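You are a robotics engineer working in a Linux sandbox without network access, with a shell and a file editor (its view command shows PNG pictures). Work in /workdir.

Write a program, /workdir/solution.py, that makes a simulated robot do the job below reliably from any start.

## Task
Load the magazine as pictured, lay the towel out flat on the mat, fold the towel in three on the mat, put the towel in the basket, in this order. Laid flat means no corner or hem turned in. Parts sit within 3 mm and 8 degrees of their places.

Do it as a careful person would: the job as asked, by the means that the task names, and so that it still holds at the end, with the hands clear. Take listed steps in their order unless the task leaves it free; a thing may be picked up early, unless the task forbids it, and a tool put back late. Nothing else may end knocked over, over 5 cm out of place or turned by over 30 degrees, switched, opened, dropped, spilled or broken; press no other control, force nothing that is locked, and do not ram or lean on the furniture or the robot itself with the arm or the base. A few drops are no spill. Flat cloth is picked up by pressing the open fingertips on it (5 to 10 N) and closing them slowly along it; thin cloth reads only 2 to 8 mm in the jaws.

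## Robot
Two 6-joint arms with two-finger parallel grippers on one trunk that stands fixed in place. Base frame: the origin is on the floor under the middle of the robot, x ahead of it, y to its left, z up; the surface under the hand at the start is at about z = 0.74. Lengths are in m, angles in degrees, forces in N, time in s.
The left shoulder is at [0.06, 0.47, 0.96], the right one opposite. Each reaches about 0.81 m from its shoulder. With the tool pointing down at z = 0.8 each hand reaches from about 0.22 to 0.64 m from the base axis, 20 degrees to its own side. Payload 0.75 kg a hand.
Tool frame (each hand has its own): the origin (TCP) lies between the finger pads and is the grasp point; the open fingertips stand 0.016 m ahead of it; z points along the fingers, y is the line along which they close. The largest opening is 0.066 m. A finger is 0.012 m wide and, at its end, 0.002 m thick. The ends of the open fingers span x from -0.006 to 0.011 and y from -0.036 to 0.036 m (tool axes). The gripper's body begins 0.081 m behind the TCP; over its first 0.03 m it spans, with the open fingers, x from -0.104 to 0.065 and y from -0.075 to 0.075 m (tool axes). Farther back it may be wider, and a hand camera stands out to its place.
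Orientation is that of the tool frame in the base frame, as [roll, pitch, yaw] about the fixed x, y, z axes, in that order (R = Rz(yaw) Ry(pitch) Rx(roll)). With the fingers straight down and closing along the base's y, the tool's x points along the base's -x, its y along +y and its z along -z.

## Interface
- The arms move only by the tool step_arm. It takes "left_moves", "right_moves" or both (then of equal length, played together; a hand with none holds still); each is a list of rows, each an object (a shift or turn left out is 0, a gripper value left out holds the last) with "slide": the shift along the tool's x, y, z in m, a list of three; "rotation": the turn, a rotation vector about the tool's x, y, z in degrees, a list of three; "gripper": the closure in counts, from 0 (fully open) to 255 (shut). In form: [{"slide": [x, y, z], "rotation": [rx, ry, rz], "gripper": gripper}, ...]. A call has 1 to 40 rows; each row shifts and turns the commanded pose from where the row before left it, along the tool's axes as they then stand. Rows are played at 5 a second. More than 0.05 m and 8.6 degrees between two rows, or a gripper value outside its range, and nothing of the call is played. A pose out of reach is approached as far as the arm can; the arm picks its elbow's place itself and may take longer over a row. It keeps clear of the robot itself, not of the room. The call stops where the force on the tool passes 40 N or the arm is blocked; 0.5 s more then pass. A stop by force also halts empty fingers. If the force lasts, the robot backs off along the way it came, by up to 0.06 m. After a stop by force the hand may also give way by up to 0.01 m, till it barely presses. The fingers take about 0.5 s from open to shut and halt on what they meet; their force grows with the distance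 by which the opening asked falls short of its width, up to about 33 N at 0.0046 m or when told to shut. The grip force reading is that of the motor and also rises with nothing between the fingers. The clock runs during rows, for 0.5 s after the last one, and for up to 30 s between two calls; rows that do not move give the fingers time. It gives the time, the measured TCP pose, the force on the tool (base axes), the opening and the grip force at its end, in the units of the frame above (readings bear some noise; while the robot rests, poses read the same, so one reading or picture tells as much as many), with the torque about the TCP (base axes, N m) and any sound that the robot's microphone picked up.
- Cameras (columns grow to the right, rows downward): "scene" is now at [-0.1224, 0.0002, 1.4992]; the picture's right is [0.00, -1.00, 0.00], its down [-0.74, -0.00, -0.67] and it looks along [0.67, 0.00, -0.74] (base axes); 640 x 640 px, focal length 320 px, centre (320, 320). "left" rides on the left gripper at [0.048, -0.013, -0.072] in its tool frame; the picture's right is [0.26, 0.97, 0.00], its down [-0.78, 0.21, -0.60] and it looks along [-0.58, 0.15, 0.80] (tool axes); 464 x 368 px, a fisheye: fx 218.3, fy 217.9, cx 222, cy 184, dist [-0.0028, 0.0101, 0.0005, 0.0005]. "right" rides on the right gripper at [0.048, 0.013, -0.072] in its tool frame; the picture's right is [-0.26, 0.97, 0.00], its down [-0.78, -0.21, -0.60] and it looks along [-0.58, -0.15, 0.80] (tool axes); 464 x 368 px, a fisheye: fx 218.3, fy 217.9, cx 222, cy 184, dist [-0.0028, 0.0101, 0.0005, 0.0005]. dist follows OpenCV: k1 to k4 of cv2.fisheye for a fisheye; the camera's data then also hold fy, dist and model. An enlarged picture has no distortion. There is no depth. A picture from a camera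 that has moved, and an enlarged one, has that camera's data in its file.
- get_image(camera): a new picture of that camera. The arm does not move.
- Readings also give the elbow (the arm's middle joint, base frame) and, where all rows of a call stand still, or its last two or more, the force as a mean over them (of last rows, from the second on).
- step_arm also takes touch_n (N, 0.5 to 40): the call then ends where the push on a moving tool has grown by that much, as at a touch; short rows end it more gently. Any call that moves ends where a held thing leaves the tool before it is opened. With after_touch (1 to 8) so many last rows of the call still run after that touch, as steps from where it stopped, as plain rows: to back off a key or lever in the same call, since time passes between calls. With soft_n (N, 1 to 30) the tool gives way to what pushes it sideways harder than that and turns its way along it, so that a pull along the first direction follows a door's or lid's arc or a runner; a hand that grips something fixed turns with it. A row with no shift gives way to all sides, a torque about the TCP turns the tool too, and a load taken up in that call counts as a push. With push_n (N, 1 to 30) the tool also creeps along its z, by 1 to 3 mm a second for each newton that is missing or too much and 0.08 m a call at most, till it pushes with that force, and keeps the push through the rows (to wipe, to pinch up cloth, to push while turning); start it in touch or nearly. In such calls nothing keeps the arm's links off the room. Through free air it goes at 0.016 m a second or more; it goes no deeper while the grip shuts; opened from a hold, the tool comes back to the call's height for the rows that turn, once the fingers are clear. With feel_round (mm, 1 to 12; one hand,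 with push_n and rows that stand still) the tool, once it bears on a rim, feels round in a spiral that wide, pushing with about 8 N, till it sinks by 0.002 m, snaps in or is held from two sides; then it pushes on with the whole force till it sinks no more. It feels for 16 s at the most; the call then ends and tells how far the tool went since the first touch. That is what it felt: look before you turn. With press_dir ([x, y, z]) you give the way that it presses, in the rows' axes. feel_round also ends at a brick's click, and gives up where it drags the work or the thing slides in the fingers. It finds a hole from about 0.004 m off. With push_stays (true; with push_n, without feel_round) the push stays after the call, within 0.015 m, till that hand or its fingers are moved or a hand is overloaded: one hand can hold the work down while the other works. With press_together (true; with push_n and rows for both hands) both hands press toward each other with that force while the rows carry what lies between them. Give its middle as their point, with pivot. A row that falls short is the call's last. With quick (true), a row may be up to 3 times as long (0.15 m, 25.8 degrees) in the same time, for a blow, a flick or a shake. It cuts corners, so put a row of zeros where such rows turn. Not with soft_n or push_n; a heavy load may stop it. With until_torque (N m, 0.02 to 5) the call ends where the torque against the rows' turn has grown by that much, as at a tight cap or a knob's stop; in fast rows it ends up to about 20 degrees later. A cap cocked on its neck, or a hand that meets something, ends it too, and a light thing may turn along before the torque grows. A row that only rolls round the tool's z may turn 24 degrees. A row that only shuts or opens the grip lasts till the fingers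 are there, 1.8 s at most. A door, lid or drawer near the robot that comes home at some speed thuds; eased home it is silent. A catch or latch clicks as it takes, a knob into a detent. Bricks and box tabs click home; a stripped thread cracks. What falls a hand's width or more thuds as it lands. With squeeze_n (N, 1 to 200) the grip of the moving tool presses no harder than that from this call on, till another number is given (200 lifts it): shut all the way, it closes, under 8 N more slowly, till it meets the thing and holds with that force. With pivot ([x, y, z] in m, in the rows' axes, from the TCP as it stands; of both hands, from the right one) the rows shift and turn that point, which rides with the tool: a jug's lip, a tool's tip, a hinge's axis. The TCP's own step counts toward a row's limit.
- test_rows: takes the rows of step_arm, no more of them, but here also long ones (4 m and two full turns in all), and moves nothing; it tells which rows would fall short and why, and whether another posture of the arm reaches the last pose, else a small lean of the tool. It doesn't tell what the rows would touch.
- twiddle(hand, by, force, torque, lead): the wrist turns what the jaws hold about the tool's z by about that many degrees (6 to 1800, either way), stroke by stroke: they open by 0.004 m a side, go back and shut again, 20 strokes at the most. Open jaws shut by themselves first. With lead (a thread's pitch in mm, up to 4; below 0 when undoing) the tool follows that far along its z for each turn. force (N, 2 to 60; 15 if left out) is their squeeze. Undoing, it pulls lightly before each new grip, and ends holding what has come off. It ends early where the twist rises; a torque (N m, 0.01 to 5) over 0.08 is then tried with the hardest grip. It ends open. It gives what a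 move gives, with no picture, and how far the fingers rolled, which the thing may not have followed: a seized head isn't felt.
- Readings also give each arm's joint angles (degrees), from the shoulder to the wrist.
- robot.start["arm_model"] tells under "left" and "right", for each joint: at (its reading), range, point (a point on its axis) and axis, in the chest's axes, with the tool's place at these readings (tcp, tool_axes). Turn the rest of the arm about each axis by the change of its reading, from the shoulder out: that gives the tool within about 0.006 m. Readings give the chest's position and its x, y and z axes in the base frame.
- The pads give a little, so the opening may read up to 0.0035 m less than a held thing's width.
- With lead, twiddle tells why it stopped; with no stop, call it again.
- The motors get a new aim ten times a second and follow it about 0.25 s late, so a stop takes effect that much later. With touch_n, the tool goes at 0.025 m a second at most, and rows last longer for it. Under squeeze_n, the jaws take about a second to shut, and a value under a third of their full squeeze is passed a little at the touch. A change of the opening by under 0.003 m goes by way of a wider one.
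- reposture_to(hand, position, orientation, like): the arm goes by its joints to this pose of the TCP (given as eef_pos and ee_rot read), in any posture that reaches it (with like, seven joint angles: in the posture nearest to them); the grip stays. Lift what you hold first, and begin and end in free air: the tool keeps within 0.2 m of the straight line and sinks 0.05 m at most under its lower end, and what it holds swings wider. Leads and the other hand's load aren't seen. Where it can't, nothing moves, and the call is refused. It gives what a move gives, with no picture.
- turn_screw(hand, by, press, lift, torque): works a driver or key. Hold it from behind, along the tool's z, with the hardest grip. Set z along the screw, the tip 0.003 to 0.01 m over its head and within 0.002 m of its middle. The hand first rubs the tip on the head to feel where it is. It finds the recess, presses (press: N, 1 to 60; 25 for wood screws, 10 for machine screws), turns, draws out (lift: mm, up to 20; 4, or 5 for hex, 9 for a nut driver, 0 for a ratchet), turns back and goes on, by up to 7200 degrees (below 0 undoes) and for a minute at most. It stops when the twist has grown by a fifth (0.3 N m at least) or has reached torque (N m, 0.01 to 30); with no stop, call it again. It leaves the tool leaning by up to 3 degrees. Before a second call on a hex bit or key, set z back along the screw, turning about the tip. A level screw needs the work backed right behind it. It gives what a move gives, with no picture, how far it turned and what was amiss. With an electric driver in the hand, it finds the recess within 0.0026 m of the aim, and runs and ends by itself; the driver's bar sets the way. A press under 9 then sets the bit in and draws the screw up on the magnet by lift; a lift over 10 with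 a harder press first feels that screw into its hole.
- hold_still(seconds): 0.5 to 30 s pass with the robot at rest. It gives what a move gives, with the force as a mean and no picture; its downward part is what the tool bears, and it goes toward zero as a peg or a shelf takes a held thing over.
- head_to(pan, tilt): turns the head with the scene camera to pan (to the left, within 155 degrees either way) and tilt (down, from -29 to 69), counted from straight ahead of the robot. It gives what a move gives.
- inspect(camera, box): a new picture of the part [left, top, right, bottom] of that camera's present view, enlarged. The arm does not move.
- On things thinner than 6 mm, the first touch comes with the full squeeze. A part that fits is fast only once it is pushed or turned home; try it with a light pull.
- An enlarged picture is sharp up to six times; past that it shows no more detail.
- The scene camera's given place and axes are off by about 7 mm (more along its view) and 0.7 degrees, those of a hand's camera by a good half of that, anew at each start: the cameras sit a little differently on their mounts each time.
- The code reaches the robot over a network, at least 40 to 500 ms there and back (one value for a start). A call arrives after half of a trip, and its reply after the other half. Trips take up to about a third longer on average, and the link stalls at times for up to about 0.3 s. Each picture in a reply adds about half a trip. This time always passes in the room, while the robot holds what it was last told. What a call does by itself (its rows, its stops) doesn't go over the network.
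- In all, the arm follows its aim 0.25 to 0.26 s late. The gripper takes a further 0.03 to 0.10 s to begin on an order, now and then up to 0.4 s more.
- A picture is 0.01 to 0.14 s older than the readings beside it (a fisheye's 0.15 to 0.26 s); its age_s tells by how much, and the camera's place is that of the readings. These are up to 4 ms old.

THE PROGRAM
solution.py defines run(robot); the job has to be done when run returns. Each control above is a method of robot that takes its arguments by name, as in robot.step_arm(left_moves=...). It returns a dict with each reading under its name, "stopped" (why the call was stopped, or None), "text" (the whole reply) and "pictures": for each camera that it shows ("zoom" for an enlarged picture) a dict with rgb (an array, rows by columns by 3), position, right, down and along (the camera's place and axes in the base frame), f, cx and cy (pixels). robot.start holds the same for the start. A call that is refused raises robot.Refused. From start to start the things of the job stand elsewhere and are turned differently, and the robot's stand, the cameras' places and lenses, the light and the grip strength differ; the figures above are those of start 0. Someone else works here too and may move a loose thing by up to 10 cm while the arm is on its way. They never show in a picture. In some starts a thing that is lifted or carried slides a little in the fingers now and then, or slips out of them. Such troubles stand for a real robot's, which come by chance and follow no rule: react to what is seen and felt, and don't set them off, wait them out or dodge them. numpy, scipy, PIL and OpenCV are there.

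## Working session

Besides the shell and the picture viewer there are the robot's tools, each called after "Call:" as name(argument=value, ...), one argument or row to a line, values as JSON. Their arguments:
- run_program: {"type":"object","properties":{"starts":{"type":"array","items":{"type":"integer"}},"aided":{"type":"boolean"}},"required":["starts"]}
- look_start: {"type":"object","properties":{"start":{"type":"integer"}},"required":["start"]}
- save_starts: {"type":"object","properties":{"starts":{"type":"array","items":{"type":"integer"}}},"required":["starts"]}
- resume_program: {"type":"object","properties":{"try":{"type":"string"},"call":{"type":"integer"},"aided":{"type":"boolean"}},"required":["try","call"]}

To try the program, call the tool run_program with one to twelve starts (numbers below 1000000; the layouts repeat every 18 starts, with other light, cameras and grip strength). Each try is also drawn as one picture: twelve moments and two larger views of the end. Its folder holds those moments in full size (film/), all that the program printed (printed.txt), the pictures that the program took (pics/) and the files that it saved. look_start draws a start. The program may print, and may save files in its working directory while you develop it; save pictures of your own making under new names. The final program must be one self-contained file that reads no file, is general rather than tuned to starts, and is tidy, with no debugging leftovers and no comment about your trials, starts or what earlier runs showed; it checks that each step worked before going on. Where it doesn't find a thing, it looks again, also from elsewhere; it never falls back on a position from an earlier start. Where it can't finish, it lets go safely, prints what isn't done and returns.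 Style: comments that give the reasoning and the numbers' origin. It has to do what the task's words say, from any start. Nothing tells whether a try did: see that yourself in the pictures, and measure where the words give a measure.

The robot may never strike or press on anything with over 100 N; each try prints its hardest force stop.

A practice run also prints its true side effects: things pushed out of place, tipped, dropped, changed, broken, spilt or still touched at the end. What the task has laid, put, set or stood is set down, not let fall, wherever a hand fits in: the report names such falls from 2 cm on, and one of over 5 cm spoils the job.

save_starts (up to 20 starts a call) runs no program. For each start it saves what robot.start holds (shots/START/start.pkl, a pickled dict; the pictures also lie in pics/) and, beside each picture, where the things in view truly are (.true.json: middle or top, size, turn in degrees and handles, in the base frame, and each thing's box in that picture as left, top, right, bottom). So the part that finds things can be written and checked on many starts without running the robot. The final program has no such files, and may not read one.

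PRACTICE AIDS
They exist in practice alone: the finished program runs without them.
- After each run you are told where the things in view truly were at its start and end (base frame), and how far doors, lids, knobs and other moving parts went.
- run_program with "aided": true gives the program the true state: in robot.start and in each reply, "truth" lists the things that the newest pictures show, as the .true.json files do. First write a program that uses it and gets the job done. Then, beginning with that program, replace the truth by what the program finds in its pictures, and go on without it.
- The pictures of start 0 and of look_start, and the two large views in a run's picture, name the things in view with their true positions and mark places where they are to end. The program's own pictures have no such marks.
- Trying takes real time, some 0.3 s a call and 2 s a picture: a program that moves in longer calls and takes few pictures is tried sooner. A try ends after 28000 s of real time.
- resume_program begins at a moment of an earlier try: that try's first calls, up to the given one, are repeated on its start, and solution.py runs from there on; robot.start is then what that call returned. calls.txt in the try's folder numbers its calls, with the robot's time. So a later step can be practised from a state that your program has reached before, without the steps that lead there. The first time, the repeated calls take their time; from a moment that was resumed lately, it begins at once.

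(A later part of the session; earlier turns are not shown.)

```bash
cd /workdir && cat src/c_calibration.py src/f_towel.py dev/hooks.py dev/tr_tow.py dev/e22.py dev/e15.py dev/tr_mag.py dev/pk.py lg.sh
```

```text
# ----------------------------------------------------------------------------
# Calibration on the mat
# ----------------------------------------------------------------------------

def mat_region(view, seeds):
    """Pixels of the mat's colour that hang together with the seed points, or None."""
    image = blur(view.rgb, 0.8)
    pixels = view.project(seeds)
    pixels = pixels[view.inside(pixels, 2)]
    r, g, b = sample(image, pixels).T
    greenish = (g > 1.03 * r) & (g > 0.88 * b) & (g > 60)
    if greenish.sum() < 5:
        return None
    # Colours are compared with the seeds' in logarithms, which cancels light and colour cast.
    ratio = np.log(image + 4) - np.log(np.median(sample(image, pixels[greenish]), axis=0) + 4)
    light = ratio.mean(2)
    alike = (np.abs(light) < 0.25) & (norm(ratio - light[..., None]) < 0.06)
    count, labels = cv2.connectedComponents(cv2.morphologyEx(alike.astype(np.uint8), cv2.MORPH_OPEN, disc(1)))
    hits = np.bincount(labels[tuple(np.round(pixels).astype(int).T[::-1])], minlength=count)
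    hits[0] = 0
    return np.isin(labels, np.flatnonzero(hits >= max(3, 0.1 * hits.max()))) if hits.max() >= 3 else None


def mat_edge_bearings(view, mat):
    """Rays to the places where the mat borders on the table, to a fraction of a pixel."""
    steps = np.linspace(-0.13, 0.13, 9)
    region = mat_region(view, mat.point([[a, b] for a in steps for b in steps]))
    if region is None:
        return np.zeros((0, 3))
    pixels = np.vstack(outlines(region)).astype(float)
    soft = blur(region, 2)
    outward = -unit(sample(np.dstack([cv2.Sobel(soft, -1, 1, 0), cv2.Sobel(soft, -1, 0, 1)]), pixels))
    along = np.arange(-4, 6.01, 0.25)
    profile = sample(blur(view.rgb, 0.8), pixels[:, None] + along[:, None] * outward[:, None])
    inner, outer = profile[:, :5].mean(1), profile[:, -5:].mean(1)
    # The table is a darker grey; black fingers or the red towel only hide the edge.
    table = (outer[:, 1] > 0.3 * inner[:, 1]) & (outer[:, 1] < 0.85 * inner[:, 1]) & (outer[:, 0] < 1.25 * outer[:, 1])
    slope = profile[:, :-2, 1] - profile[:, 2:, 1]
    weight = np.maximum(slope - 0.5 * slope.max(1, keepdims=True), 0) ** 2
    offset = weight @ along[1:-1] / (weight.sum(1) + 1e-9)
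    return view.bearings((pixels + offset[:, None] * outward)[table][::3])


def off_the_sides(bearings, p, R, mat):
    """Angle of each ray from each of the mat's four sides, for a camera at p, R."""
    corners = mat.corners() - p
    return bearings @ R.T @ unit(np.cross(corners, np.roll(corners, -1, 0))).T


def fit_camera_to_mat(view, mat):
    """The camera pose that lays the seen edges on the mat's sides: (p, R, rays, their sides)."""
    bearings = mat_edge_bearings(view, mat)
    if len(bearings) < 40:
        return None

    def misses(x):
        return off_the_sides(bearings, view.p + x[:3], turn(x[3:]) @ view.R, mat) * view.f[0]

    x, every = np.zeros(6), np.arange(len(bearings))
    for tolerance in (20, 10, 5, 2, 1, 0.5):            # pixels
        sides = np.abs(misses(x)).argmin(1)
        x = least_squares(lambda x: np.r_[0.5 * robust(misses(x)[every, sides] / tolerance), x[:3] / 0.02, x[3:] / 0.07],
                          x, method="lm").x
    good = np.abs(misses(x)[every, sides]) < 0.8
    if good.mean() < 0.6 or np.sum(np.bincount(sides[good], minlength=4) >= 8) < 3:
        return None
    return view.p + x[:3], turn(x[3:]) @ view.R, bearings[good], sides[good]


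def find_mat(view):
    """The mat in a picture of the head's camera, as a rectangle, or None."""
    plan = Plan([0.55, 0.0], 0.55, 0.005)
    top = blur(plan.draw(view, MAT_Z), 1) + 4
    r, g, b = np.moveaxis(top, 2, 0)
    # The mat is the largest patch that is both greener and lighter than the table, and plain.
    green = np.clip(np.log(g * g / (r * b)), -0.3, 0.3) + 0.3 * np.log(np.minimum(g, 150))
    rough = np.minimum(np.abs(cv2.Laplacian(np.log(g), -1)), 0.1)
    side = int(0.3 / plan.cell)
    score = cv2.blur(green - 5 * rough, (side, side), borderType=cv2.BORDER_CONSTANT)
    centre = plan.points(cv2.minMaxLoc(score)[3], MAT_Z)
    steps = np.linspace(-0.1, 0.1, 7)
    region = mat_region(view, centre + [[a, b, 0] for a in steps for b in steps])
    if region is None:
        return None
    middle, size, yaw = cv2.minAreaRect(view.on_plane(outlines(region)[0], MAT_Z)[:, :2].astype(np.float32))
    if np.abs(np.array(size) - MAT_SIDE).max() > 0.04:
        return None
    return Rectangle(at_height(middle, MAT_Z), wrap(yaw, 90), [MAT_SIDE, MAT_SIDE])


def calibrate_head(rig):
    """Find the mat and correct the head's camera so that it shows a level square of the
    right size. From here on the mat defines the coordinates."""
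    for pan, tilt in ((0, 52), (-8, 46), (8, 58)):
        rig.take(rig.robot.head_to(pan=pan, tilt=tilt))
        mat = find_mat(rig.look())
        if mat is None:
            continue
        view = rig.look_over(mat.centre, 0.22)
        fit = fit_camera_to_mat(view, mat)
        if fit is not None:
            rig.head_fix = fit[0] - view.p, fit[1] @ view.R.T
            rig.look()
            return mat
    raise Trouble("the mat was not found")


def finger_end_bearings(view, arm):
    """Rays to the short near edge of each finger's end, seen dark against the mat, with the
    edges' places in the tool's axes. The end is 12 mm wide and 2 mm thick (robot's data)."""
    green = blur(view.rgb[..., 1], 0.7)
    threshold = (np.percentile(green, 80) + np.percentile(green, 10)) / 2
    fine = cv2.resize(green, None, fx=4, fy=4, interpolation=cv2.INTER_CUBIC)
    pixels = (np.vstack(outlines(fine < threshold)) + 0.5) / 4 - 0.5
    tcp, R = arm.tcp
    eye, rays = R.T @ (view.raw[0] - tcp), view.bearings(pixels) @ (R.T @ view.raw[1]).T
    points = eye + rays * ((FINGER_END[2] - eye[2]) / rays[:, 2])[:, None]
    found = []
    for sign in (-1, 1):
        edge = FINGER_END + [0.0058, sign * (arm.opening / 2 + 0.001), 0]
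        near = np.flatnonzero((np.abs(points[:, 1] - edge[1]) < 0.011) & (np.abs(points[:, 0] - edge[0]) < 0.016))
        if len(near) == 0:
            return []
        top = near[points[near, 0] > points[near, 0].max() - 0.0004]
        if np.ptp(points[top, 1]) > 0.004:
            return []
        middle = [points[top, 0].mean(), (points[top, 1].min() + points[top, 1].max()) / 2, FINGER_END[2]]
        found.append((unit(view.raw[1].T @ R @ (middle - eye)), view.raw[1].T @ (tcp + R @ edge - view.raw[0])))
    return found


def calibrate_arm(rig, arm, mat):
    """Fit the joints' offsets and the camera's mount to views of the mat and of the fingers."""
    s = arm.side
    sightings, fingers = [], []

    def sight():
        view = rig.look(arm)
        fit = fit_camera_to_mat(view, mat)
        if fit is not None:
            sightings.append((view.raw, fit[2], fit[3]))

    def misses(x):
        errors = x[:6], x[6:9], x[9:]
        parts = [off_the_sides(rays, *arm.place_camera(*raw, errors), mat)[np.arange(len(rays)), sides] * 218
                 for raw, rays, sides in sightings]
        return parts, [(unit(turn(x[12:]).T @ (edge - x[9:12])) - ray) * 218 for ray, edge in fingers]

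    def solve():
        # The priors are the sizes of the errors that the robot's data give.
        spread = np.r_[np.radians([2, 1.5, 1.5, 4, 4, 4]), 0.008, 0.008, 0.002, [0.005] * 3, [0.008] * 3]
        x = np.r_[arm.offsets, arm.shift, arm.mount]
        for tolerance in (5, 0.5):
            def residuals(x):
                edges, ends = misses(x)
                return np.concatenate([0.5 * robust(e / tolerance) for e in edges] + [e / 0.1 for e in ends] + [x / spread])
            x = least_squares(residuals, x, method="lm").x
        arm.goal = arm.goal + x[:6] - arm.offsets
        arm.offsets, arm.shift, arm.mount = x[:6], x[6:9], x[9:]
        return np.median(np.abs(np.concatenate(misses(x)[0])))

    # Stations over the robot's half of the mat, clear of the card behind it. They spread over
    # reach, height and the turn of the wrist: x and y from the mat's middle, z, yaw, lean, roll.
    stations = [(-0.14, 0.08, 0.87, -10, 0, 0), (-0.08, 0.06, 0.80, -30, 0, 0), (-0.10, 0.05, 0.97, 20, 5, 12),
                (-0.08, 0.24, 0.98, -75, -5, -10), (-0.03, 0.22, 0.90, -85, 0, 0), (-0.19, 0.12, 0.90, -15, 15, -12),
                (-0.12, 0.14, 1.02, -50, -12, 10), (-0.08, 0.12, 0.89, -110, 0, 0), (-0.14, 0.2, 1.05, -30, 5, 0),
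                (-0.12, 0.1, 0.94, 40, 0, 0)]
    for x, y, z, yaw, lean, roll in stations:
        p = at_height(mat.centre + [x, s * y, 0], z)
        R = arm.leaned_out(p, pointing(s * yaw, lean) @ turn([np.radians(s * roll), 0, 0]))
        if R is None:
            continue
        rig.go(arm, p, R, swing=True, speed=0.25, opening=0.05, rest=2)
        if z > 0.85:
            sight()
        else:
            # Low over the mat, both finger ends stand out against it.
            for opening in (0.06, 0.025):
                rig.grip(arm, opening, rest=3)
                fingers += finger_end_bearings(rig.enlarge([110, 60, 334, 284], arm), arm)
        if len(sightings) >= 7:
            break
    if len(sightings) < 4 or len(fingers) < 2 or solve() > 0.6:
        raise Trouble("the %s arm could not be calibrated" % arm.name)


def parked(arm):
    """A pose high up at the side, where an arm hides nothing of the table from the head."""
    return np.array([0.22, arm.side * 0.57, 1.08]), pointing(0)


def park(rig, *arms):
    rig.move({arm: [parked(arm)] for arm in arms}, swing=True, speed=0.25)


def calibrate(rig):
    for arm in rig.arms:
        rig.anchor(arm)
    park(rig, *rig.arms)
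    mat = calibrate_head(rig)
    for arm in rig.arms:
        calibrate_arm(rig, arm, mat)
        park(rig, arm)
    return mat


# ----------------------------------------------------------------------------
# Seeing the towel
# ----------------------------------------------------------------------------

TOWEL_SIDE = 0.296              # measured on the mat, laid flat
CLOTH_Z = MAT_Z + 0.002
TABLE_EDGE = 0.215              # from the mat's middle towards the robot
RED = 0.2                       # the towel's redness is about 0.5, that of all else near 0


def redness(rgb):
    r, g, b = np.moveaxis(blur(rgb, 0.7), -1, 0)
    return (r - np.maximum(g, b)) / (r + 25)


class Corner:
    """A point of the towel's outline: its angle, and the two legs with their straight lengths."""

    def __init__(self, outline, index):
        self.point, self.legs, self.lengths = outline[index], [], []
        ahead = np.roll(outline, -index, 0)
        middles = []
        for side in (ahead[:330], ahead[::-1][:330]):
            # A line through the 25 mm next to the tip, extended as far as it stays within 2.5 mm.
            length = 29
            for _ in range(3):
                middle = side[4:length].mean(0)
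                leg = np.linalg.svd(side[4:length] - middle, full_matrices=False)[2][0]
                leg *= np.sign(leg @ (side[length - 1] - side[0]))
                off = np.abs(np.cross(leg, side[4:] - middle)[:, 2]) > 0.0025
                straight = 4 + (off.argmax() if off.any() else len(off))
                length = max(straight, 29)
            middles.append(middle)
            self.legs.append(leg)
            self.lengths.append(straight * 0.001)
        self.angle = np.degrees(np.arccos(np.clip(self.legs[0] @ self.legs[1], -1, 1)))
        self.inward = unit(self.legs[0] + self.legs[1])

    def led_by(self, way):
        """This corner, with the leg first that runs more nearly along `way`."""
        if self.legs[0] @ way < self.legs[1] @ way:
            self.legs, self.lengths = self.legs[::-1], self.lengths[::-1]
        return self

    def is_square(self, leg=0.03):
        return abs(self.angle - 90) < 14 and min(self.lengths) >= leg


class Cloth:
    """The towel's outline on the table, as one picture shows it: a point every millimetre."""

    def __init__(self, view, centre, half, cell=0.001):
        self.plan = plan = Plan(centre, half, cell)
        self.top = plan.draw(view, CLOTH_Z)
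        red = cv2.morphologyEx((plan.draw(view, CLOTH_Z, redness(view.rgb)) > RED).astype(np.uint8), cv2.MORPH_OPEN, disc(1))
        found = outlines(red)
        self.area = cv2.contourArea(found[0]) * plan.cell ** 2 if found else 0
        if self.area < 0.0004:
            raise Trouble("the towel is not in sight")
        self.mask = cv2.fillPoly(np.zeros_like(red), found[:1], 1)
        self.centre = plan.points(np.argwhere(self.mask).mean(0)[::-1], CLOTH_Z)
        points = plan.points(ndimage.gaussian_filter1d(found[0].astype(float), 1.2, axis=0, mode="wrap"), CLOTH_Z)
        way = np.r_[0, np.cumsum(norm(np.diff(points, axis=0)))]
        self.outline = np.array([np.interp(np.arange(0, way[-1], 0.001), way, c) for c in points.T]).T
        # Corners are the sharpest outward bends, judged over 12 mm to either side.
        before, after = (unit(np.roll(self.outline, k, 0) - self.outline) for k in (12, -12))
        bend = np.sum(before * after, 1) - 2 * (self.depth(self.outline + 0.006 * unit(before + after)) < 0)
        peaks = (bend > np.cos(np.radians(140))) & (bend == ndimage.maximum_filter1d(bend, 25, mode="wrap"))
        seen = view.inside(view.project(self.outline), 6) & (np.abs(self.outline - centre)[:, :2].max(1) < half - 0.005)
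        self.corners = [Corner(self.outline, k) for k in np.flatnonzero(peaks & seen)]

    def depth(self, points):
        """How far points lie inside the outline; below 0 outside."""
        signed = ndimage.distance_transform_edt(self.mask) - ndimage.distance_transform_edt(1 - self.mask)
        return sample((signed * self.plan.cell).astype(np.float32), self.plan.cells(points))

    def unevenness(self, point, radius):
        """The spread of brightness on the cloth round a point. Flat cloth is evenly lit."""
        inner = cv2.erode(self.mask, disc(4)) > 0
        near = inner & (norm(self.plan.grid(CLOTH_Z) - at_height(point, CLOTH_Z)) < radius)
        return np.log(blur(self.top[..., 0], 1.5)[near] + 10).std() if near.sum() > 20 else 1.0

    def doubt(self, corner):
        """Low for a real corner: a right angle with straight legs and flat cloth inside."""
        return abs(corner.angle - 90) / 100 + 3 * self.unevenness(corner.point, 0.04) - 3 * min(*corner.lengths, 0.05)

    def box(self):
        """The smallest rectangle round the outline. Its first axis is the one that points ahead."""
        centre, size, yaw = cv2.minAreaRect((self.outline[:, :2] * 1000).astype(np.float32))
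        turns = int(round(yaw / 90))
        return Rectangle([centre[0] / 1000, centre[1] / 1000, MAT_Z], yaw - 90 * turns, np.roll(size, turns) / 1000)

    def farthest(self, measure):
        """The corner at the outline's greatest value of a measure."""
        index = int(np.argmax(measure(self.outline)))
        near = [corner for corner in self.corners if norm(corner.point - self.outline[index]) < 0.012]
        return near[0] if near else Corner(self.outline, index)

# ---- development hooks (not part of the final program) ----
import pickle, time, base64, zlib
np.set_printoptions(precision=4,suppress=True,linewidth=170)
_N=[0]; LAGS=[]
def log(*a):
    with open('log.txt','a') as f: print(*a,file=f)
def mm(x): return (np.asarray(x)*1e3).round(1)
def trace(cls,name,fmt=lambda s,a,r:r):
    f=getattr(cls,name)
    def g(s,*a,**k):
        r=f(s,*a,**k); log('[%.0f #%d v%d]'%(_RIG[0].reply['time_s'],_RIG[0].robot.n,_N[0]),name,fmt(s,a,r)); return r
    setattr(cls,name,g)
_RIG=[None]
def _wrap():
    c0=Rig._correct
    def corr(self,view,arm):
        v=c0(self,view,arm); _N[0]+=1
        d={k:x for k,x in v.__dict__.items()}; d['rgb']=cv2.imencode('.png',v.rgb[...,::-1])[1]
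        d['cam']=arm.name if arm else 'scene'; d['poses']={a.name:a.pose() for a in self.arms}; d['open']={a.name:a.opening for a in self.arms}
        import traceback; d['who']=[f.name for f in traceback.extract_stack()[-7:-1]]
        d['t']=self.reply['time_s']; d['truth']=getattr(self,'truth',None); v.n=_N[0]
        pickle.dump(d,open('v%03d.pkl'%_N[0],'wb')); return v
    Rig._correct=corr
    t0=Rig.take
    def take(self,r):
        if 'truth' in r: self.truth=r['truth']
        odd={k:x for k,x in r.items() if not k.startswith(('left_','right_','chest','head','time','left joints','right joints','text','truth','pictures')) and x}
        odd={k:x for k,x in odd.items() if not k.startswith(('stopped ','stops so')) and 'stops so far' not in k}
        if odd: log('  [%.0f]'%r['time_s'],str(odd)[:260])
        return t0(self,r)
    Rig.take=take
_wrap()
def dump_state(rig,mat):
    pickle.dump(dict(head=rig.head_fix,mat=(mat.centre,mat.yaw),arms={a.name:(a.offsets,a.shift,a.mount) for a in rig.arms}),open('state.pkl','wb'))
def show(rig,arm,tag=''):
    p,R=arm.pose(); q,Q=arm.aim()
    log('  [%.0f]'%rig.reply['time_s'],tag,arm.name,p.round(4),'err',((p-q)*1e3).round(1),np.degrees(turn_vector(R@Q.T)).round(1),'F',arm.force,'w',arm.opening)
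def truth(rig,name):
    return [t for t in rig.truth if t['name']==name]
def run(robot):
    t0=time.time()
    try: main(robot)
    except Exception as e:
        import traceback; log(traceback.format_exc()); print('EXC',repr(e),[f.name for f in traceback.extract_tb(e.__traceback__)][2:])
    finally:
        pickle.dump(LAGS,open('lags.pkl','wb')); print('wall',round(time.time()-t0))
def towel_truth(rig):
    t=truth(rig,'towel'); return (np.array(t[0]['own_corners'])+rig.tshift,t[0]['lies_open']) if t else (None,None)
def begin(robot):
    rig=Rig(robot); mat=calibrate(rig); dump_state(rig,mat)
    if 'truth' in robot.start: rig.tshift=mat.centre-[x for x in robot.start['truth'] if x['name']=='mat'][0]['top']
    return rig,mat
_c0=Rig.look; _e0=Rig.enlarge
class _Spy:
    def __init__(s,robot,rig): s.r=robot; s.rig=rig; s.n=0
    def __getattr__(s,k):
        f=getattr(s.r,k)
        if not callable(f) or k=='Refused': return f
        def g(**kw):
            r=f(**kw); s.n+=1
            if isinstance(r,dict) and 'truth' in r: s.rig.truth=r['truth']
            return r
        return g
_i0=Rig.__init__
def _init(self,robot): _i0(self,robot); _RIG[0]=self; self.robot=_Spy(robot,self)
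Rig.__init__=_init
def resume(robot,run):
    """state of an earlier run is embedded by build.sh as STATE"""
    st,model,tm=pickle.loads(zlib.decompress(base64.b64decode(STATE)))
    class R0:
        Refused=robot.Refused
        def __getattr__(s,k): return getattr(robot,k)
    r=R0(); r.start=dict(robot.hold_still(seconds=0.5)); r.start['arm_model']=model
    r.start['pictures']={n:robot.get_image(camera=n)['pictures'][n] for n in ('left','right')}
    rig=Rig(r); rig.head_fix=st['head']; mat=Rectangle(st['mat'][0],st['mat'][1],[0.36,0.36]); rig.tshift=mat.centre-tm
    for a in rig.arms:
        a.offsets,a.shift,a.mount=st['arms'][a.name]; a.goal=a.joints+a.offsets; rig.anchor(a)
    dump_state(rig,mat); rig.look()
    return rig,mat
def cs(c): return '(%d,%d) %d° %d/%d'%(*c.point[:2]*1e3,c.angle,*np.array(c.lengths)*1e3)
def _pn(s,a,r):
    return '; '.join('%s at %s close %d lean %d open %d -> %.1f'%(arm.name,mm(g.p[:2]),heading(g.inward),np.degrees(np.arccos(-g.R[2,2])),g.opening*1e3,arm.opening*1e3) for arm,g in a[0].items())
trace(Hands,'pinch',_pn)
def _see(s,a,r):
    tt(); b=r.box(); return 'area %.2f box %s %s %.0f '%(r.area/TOWEL_SIDE**2,mm(b.centre[:2]),mm(b.size),b.yaw)+' | '.join(cs(c)+' d%.2f'%r.doubt(c) for c in r.corners)
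trace(Hands,'see',_see)
trace(Hands,'tug',lambda s,a,r:(tt(),[[mm(p[:2]) for p in x] for x in a[0].values()],r)[1:])
trace(Hands,'press',lambda s,a,r:[(k.name[0],mm(h),mm((k.pose()[0]-k.aim()[0])[2]),k.force[2]) for k,h in r.items()])
trace(Laundry,'hang',lambda s,a,r:(mm(r),s.rig.look_at([s.left.pose()[0]+[0,0.08,0.03],s.right.pose()[0]-[0,0.08,0.36]]))[0])
trace(Laundry,'lay',lambda s,a,r:(mm(a[0][:2]),a[1]))
def tt(tag=''):
    rig=_RIG[0]; c,o=towel_truth(rig) if hasattr(rig,'truth') and hasattr(rig,'tshift') else (None,None)
    if c is not None: log('[%.0f #%d v%d]'%(rig.reply['time_s'],rig.robot.n,_N[0]),tag,'truth',((c-[0,0,0.744])*1000).round().astype(int).tolist(),o)
def main(robot):
    rig,mat=begin(robot); rig.look(); room=Room(rig,mat); H=Laundry(rig,room)
    for k in range(4):
        try:
            cl=H.see(); cs_=H.near_corners(cl); log('ROUND',k,'call',rig.robot.n,cs_ and [cs(c) for c in cs_.values()])
            if cs_ is None: H.open_out(cl); continue
            H.lay_in_place(cs_); cl=H.see()
            if cl.area>0.84*TOWEL_SIDE**2: break
        except Trouble as e:
            import traceback; log('TROUBLE',repr(e),[f.name for f in traceback.extract_tb(e.__traceback__)][1:]); H.give_up_hold()
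    else: return
    log('call',rig.robot.n); H.smooth(cl); cl=H.see(); log('call',rig.robot.n)
    H.fold(cl); cl=H.see(); log('call',rig.robot.n); H.stow(cl); H.see()
def main(robot):
    rig,mat=begin(robot); rig.look(); room=Room(rig,mat); log('call',rig.robot.n)
    try: Loader(rig,room).run()
    except Trouble as e: print(e)
    print('call',rig.robot.n)
trace(Loader,'survey',lambda s,a,r:([t.kind[0] for t in s.tips],s.cover and s.cover.foot))
trace(Loader,'pick',lambda s,a,r:(a[0].kind,a[0].foot,int(a[1]),a[2],None if r is None else mm(r),s.arm.opening))
trace(Loader,'insert',lambda s,a,r:(r,mm(s.shifts[-1]),mm(s.arm.pose()[0]+s.arm.pose()[1]@a[1]-a[2])))
trace(Loader,'move')
def peek(rig,*arms,head=True):
    for a in arms:
        p=a.pose()[0]; rig.close_up(a,p,0.05)
    if head: rig.look_over(at_height((rig.left.pose()[0]+rig.right.pose()[0])/2,0.745),0.17)
    tt()
X=np.array([1.,0,0]); Y=np.array([0,1.,0])
def setup(robot):
    rig,mat=resume(robot,0); room=Room.__new__(Room); room.mat=mat; room.posts=[]
    room.card=Rectangle(mat.centre+[0.22,0.15,0],0,[0,0.42]); room.magazine=Magazine(mat.centre[0]+0.07,mat.centre[1]+0.288,0); room.basket=find_basket(rig.scene)
    return rig,mat,room,Laundry(rig,room)
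#!/bin/bash
# lg.sh RUN pattern width starts...
r=$1; p=$2; w=$3; shift 3
for s in "$@"; do echo == $s; grep -E "$p" runs/${r}_start$s/log.txt | sed 's/array//g; s/^\[[0-9]* #/[/; s/np.float64//g; s/the commanded pose is now the measured one//' | cut -c1-$w; done
```

View /workdir/m.png

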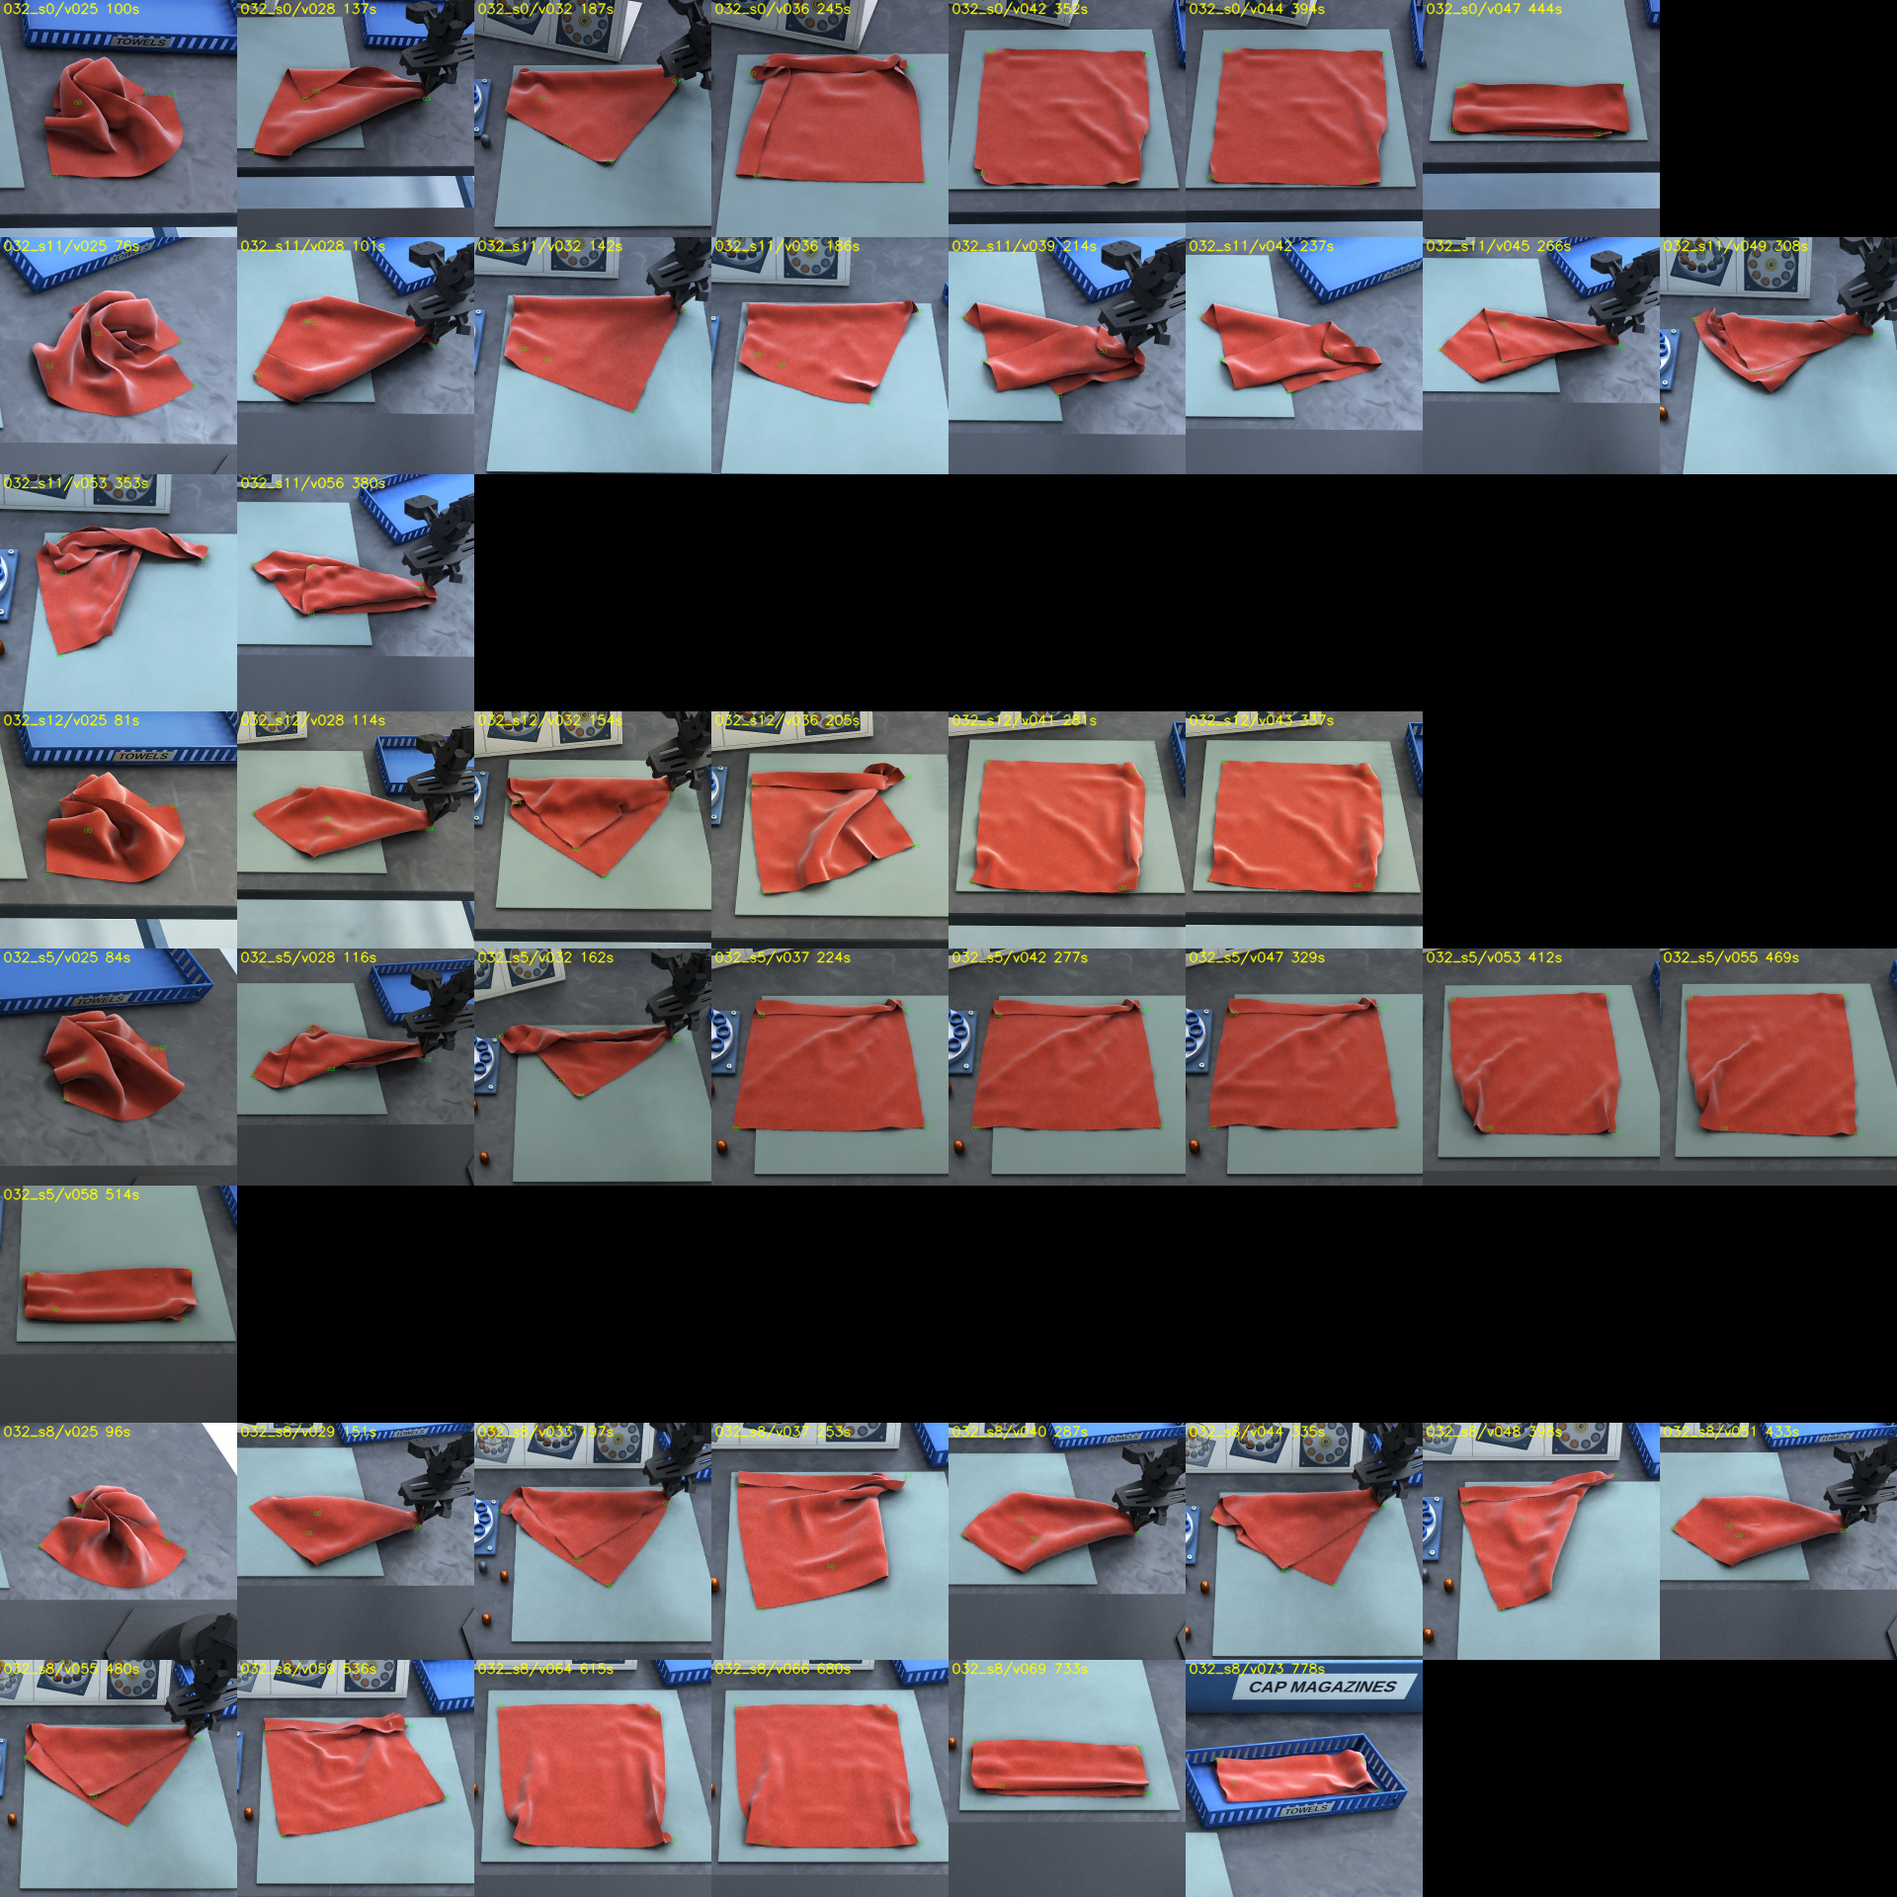

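```bash
cd /workdir && ./lg.sh 032 "press|pinch|TROUBLE" 170 5 0 | sed 's/np.float64//g' | head -90
```

```text
== 5
[59 v26] press [('r', (-2.9), (3.4), (12.8))]
[61 v26] pinch right at [ 366.5 -594.8] close 167 lean 4 open 44 -> 2.3
[73 v29] press [('l', (-7.0), (6.2), (11.0))]
[75 v29] pinch left at [360.2 -89.3] close -4 lean 24 open 44 -> 2.6
[94 v33] press [('l', (-7.0), (7.3), (8.6))]
[96 v33] pinch left at [432.9 -61.9] close 64 lean 24 open 44 -> 0.0
[104 v34] press [('l', (-6.2), (6.8), (7.9))]
[106 v34] pinch left at [438.2 -61.7] close 64 lean 24 open 52 -> 2.1
[127 v38] press [('l', (-1.8), (4.1), (14.1))]
[129 v38] pinch left at [314.5  59.4] close -91 lean 4 open 44 -> 0.0
[137 v39] press [('l', (-5.0), (3.8), (11.9))]
[139 v39] pinch left at [313.7  54.1] close -91 lean 4 open 52 -> 0.0
[147 v40] press [('l', (-6.0), (4.3), (10.8))]
[149 v40] pinch left at [313.7  48.7] close -91 lean 4 open 60 -> 0.0
TROUBLE Trouble('the left hand got no hold of the towel') ['lay_in_place', 'take']
[161 v43] press [('l', (-0.9), (3.3), (11.6))]
[163 v43] pinch left at [316.5  55.7] close -86 lean 4 open 44 -> 0.0
[171 v44] press [('l', (-5.3), (3.8), (11.2))]
[173 v44] pinch left at [317.8  49.8] close -86 lean 4 open 52 -> 0.0
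[181 v45] press [('l', (-6.9), (5.3), (12.9))]
[183 v45] pinch left at [318.1  45.8] close -86 lean 4 open 60 -> 0.0
TROUBLE Trouble('the left hand got no hold of the towel') ['lay_in_place', 'take']
[196 v48] press [('l', (-5.8), (4.3), (11.9))]
[198 v48] pinch left at [319.4  52.8] close -83 lean 4 open 44 -> 0.0
[206 v49] press [('l', (-5.8), (4.3), (13.5))]
[208 v49] pinch left at [320.3  47.1] close -83 lean 4 open 52 -> 2.6
[215 v50] press [('r', (-3.0), (4.1), (13.0))]
[217 v50] pinch right at [ 314.9 -173.6] close 90 lean 4 open 44 -> 2.6
[230 v51] press [('l', (2.1), (6.0), (7.8)), ('r', (0.4), (2.7), (6.1))]
[247 v53] press [('l', (-3.3), (3.3), (10.0)), ('r', (3.2), (3.3), (9.0))]
[266 v53] press [('l', (-5.5), (4.7), (10.4)), ('r', (-1.2), (2.3), (9.4))]
[286 v56] press [('l', (-9.0), (8.3), (11.3)), ('r', (-4.3), (5.1), (13.6))]
[288 v56] pinch left at [460.4  24.9] close -179 lean 11 open 44 -> 2.6; right at [ 464.7 -233.9] close -179 lean 11 open 44 -> 2.3
[305 v59] press [('r', (0.4), (3.3), (17.3))]
    if not self.pinch({arm: grip(R)}, 4):
  File "solution.py", line 1691, in pinch
== 0
[58 v26] press [('r', (-1.5), (1.9), (5.7))]
[60 v26] pinch right at [ 390.9 -251.5] close -3 lean 4 open 44 -> 1.9
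[72 v29] press [('l', (-6.8), (6.5), (10.2))]
[74 v29] pinch left at [410.9 -32.4] close -2 lean 11 open 44 -> 2.4
[93 v33] press [('l', (-7.0), (7.4), (9.2))]
[95 v33] pinch left at [490.7 -20.9] close 77 lean 24 open 44 -> 2.6
[117 v37] press [('l', (-5.1), (5.1), (13.7))]
[119 v37] pinch left at [449.7 108.1] close -94 lean 4 open 44 -> 1.2
[126 v38] press [('r', (-6.3), (6.1), (13.0))]
[128 v38] pinch right at [ 456.  -104.8] close 43 lean 4 open 44 -> 0.0
[136 v39] press [('r', (-4.7), (5.1), (8.0))]
[138 v39] pinch right at [464.3 -83. ] close 43 lean 4 open 52 -> 1.7
[157 v40] press [('l', (2.3), (1.9), (4.8)), ('r', (-1.3), (2.9), (6.9))]
[174 v42] press [('l', (-1.0), (1.0), (11.1)), ('r', (-2.0), (3.0), (11.7))]
[196 v45] press [('l', (-6.4), (6.1), (11.5)), ('r', (-7.0), (6.9), (11.5))]
[198 v45] pinch left at [547.7  99.5] close 177 lean 15 open 44 -> 2.4; right at [ 538.5 -159.9] close 177 lean 11 open 44 -> 2.4
[215 v48] press [('r', (-2.9), (5.9), (15.4))]
    if not self.pinch({arm: grip(R)}, 4):
  File "solution.py", line 1691, in pinch
```

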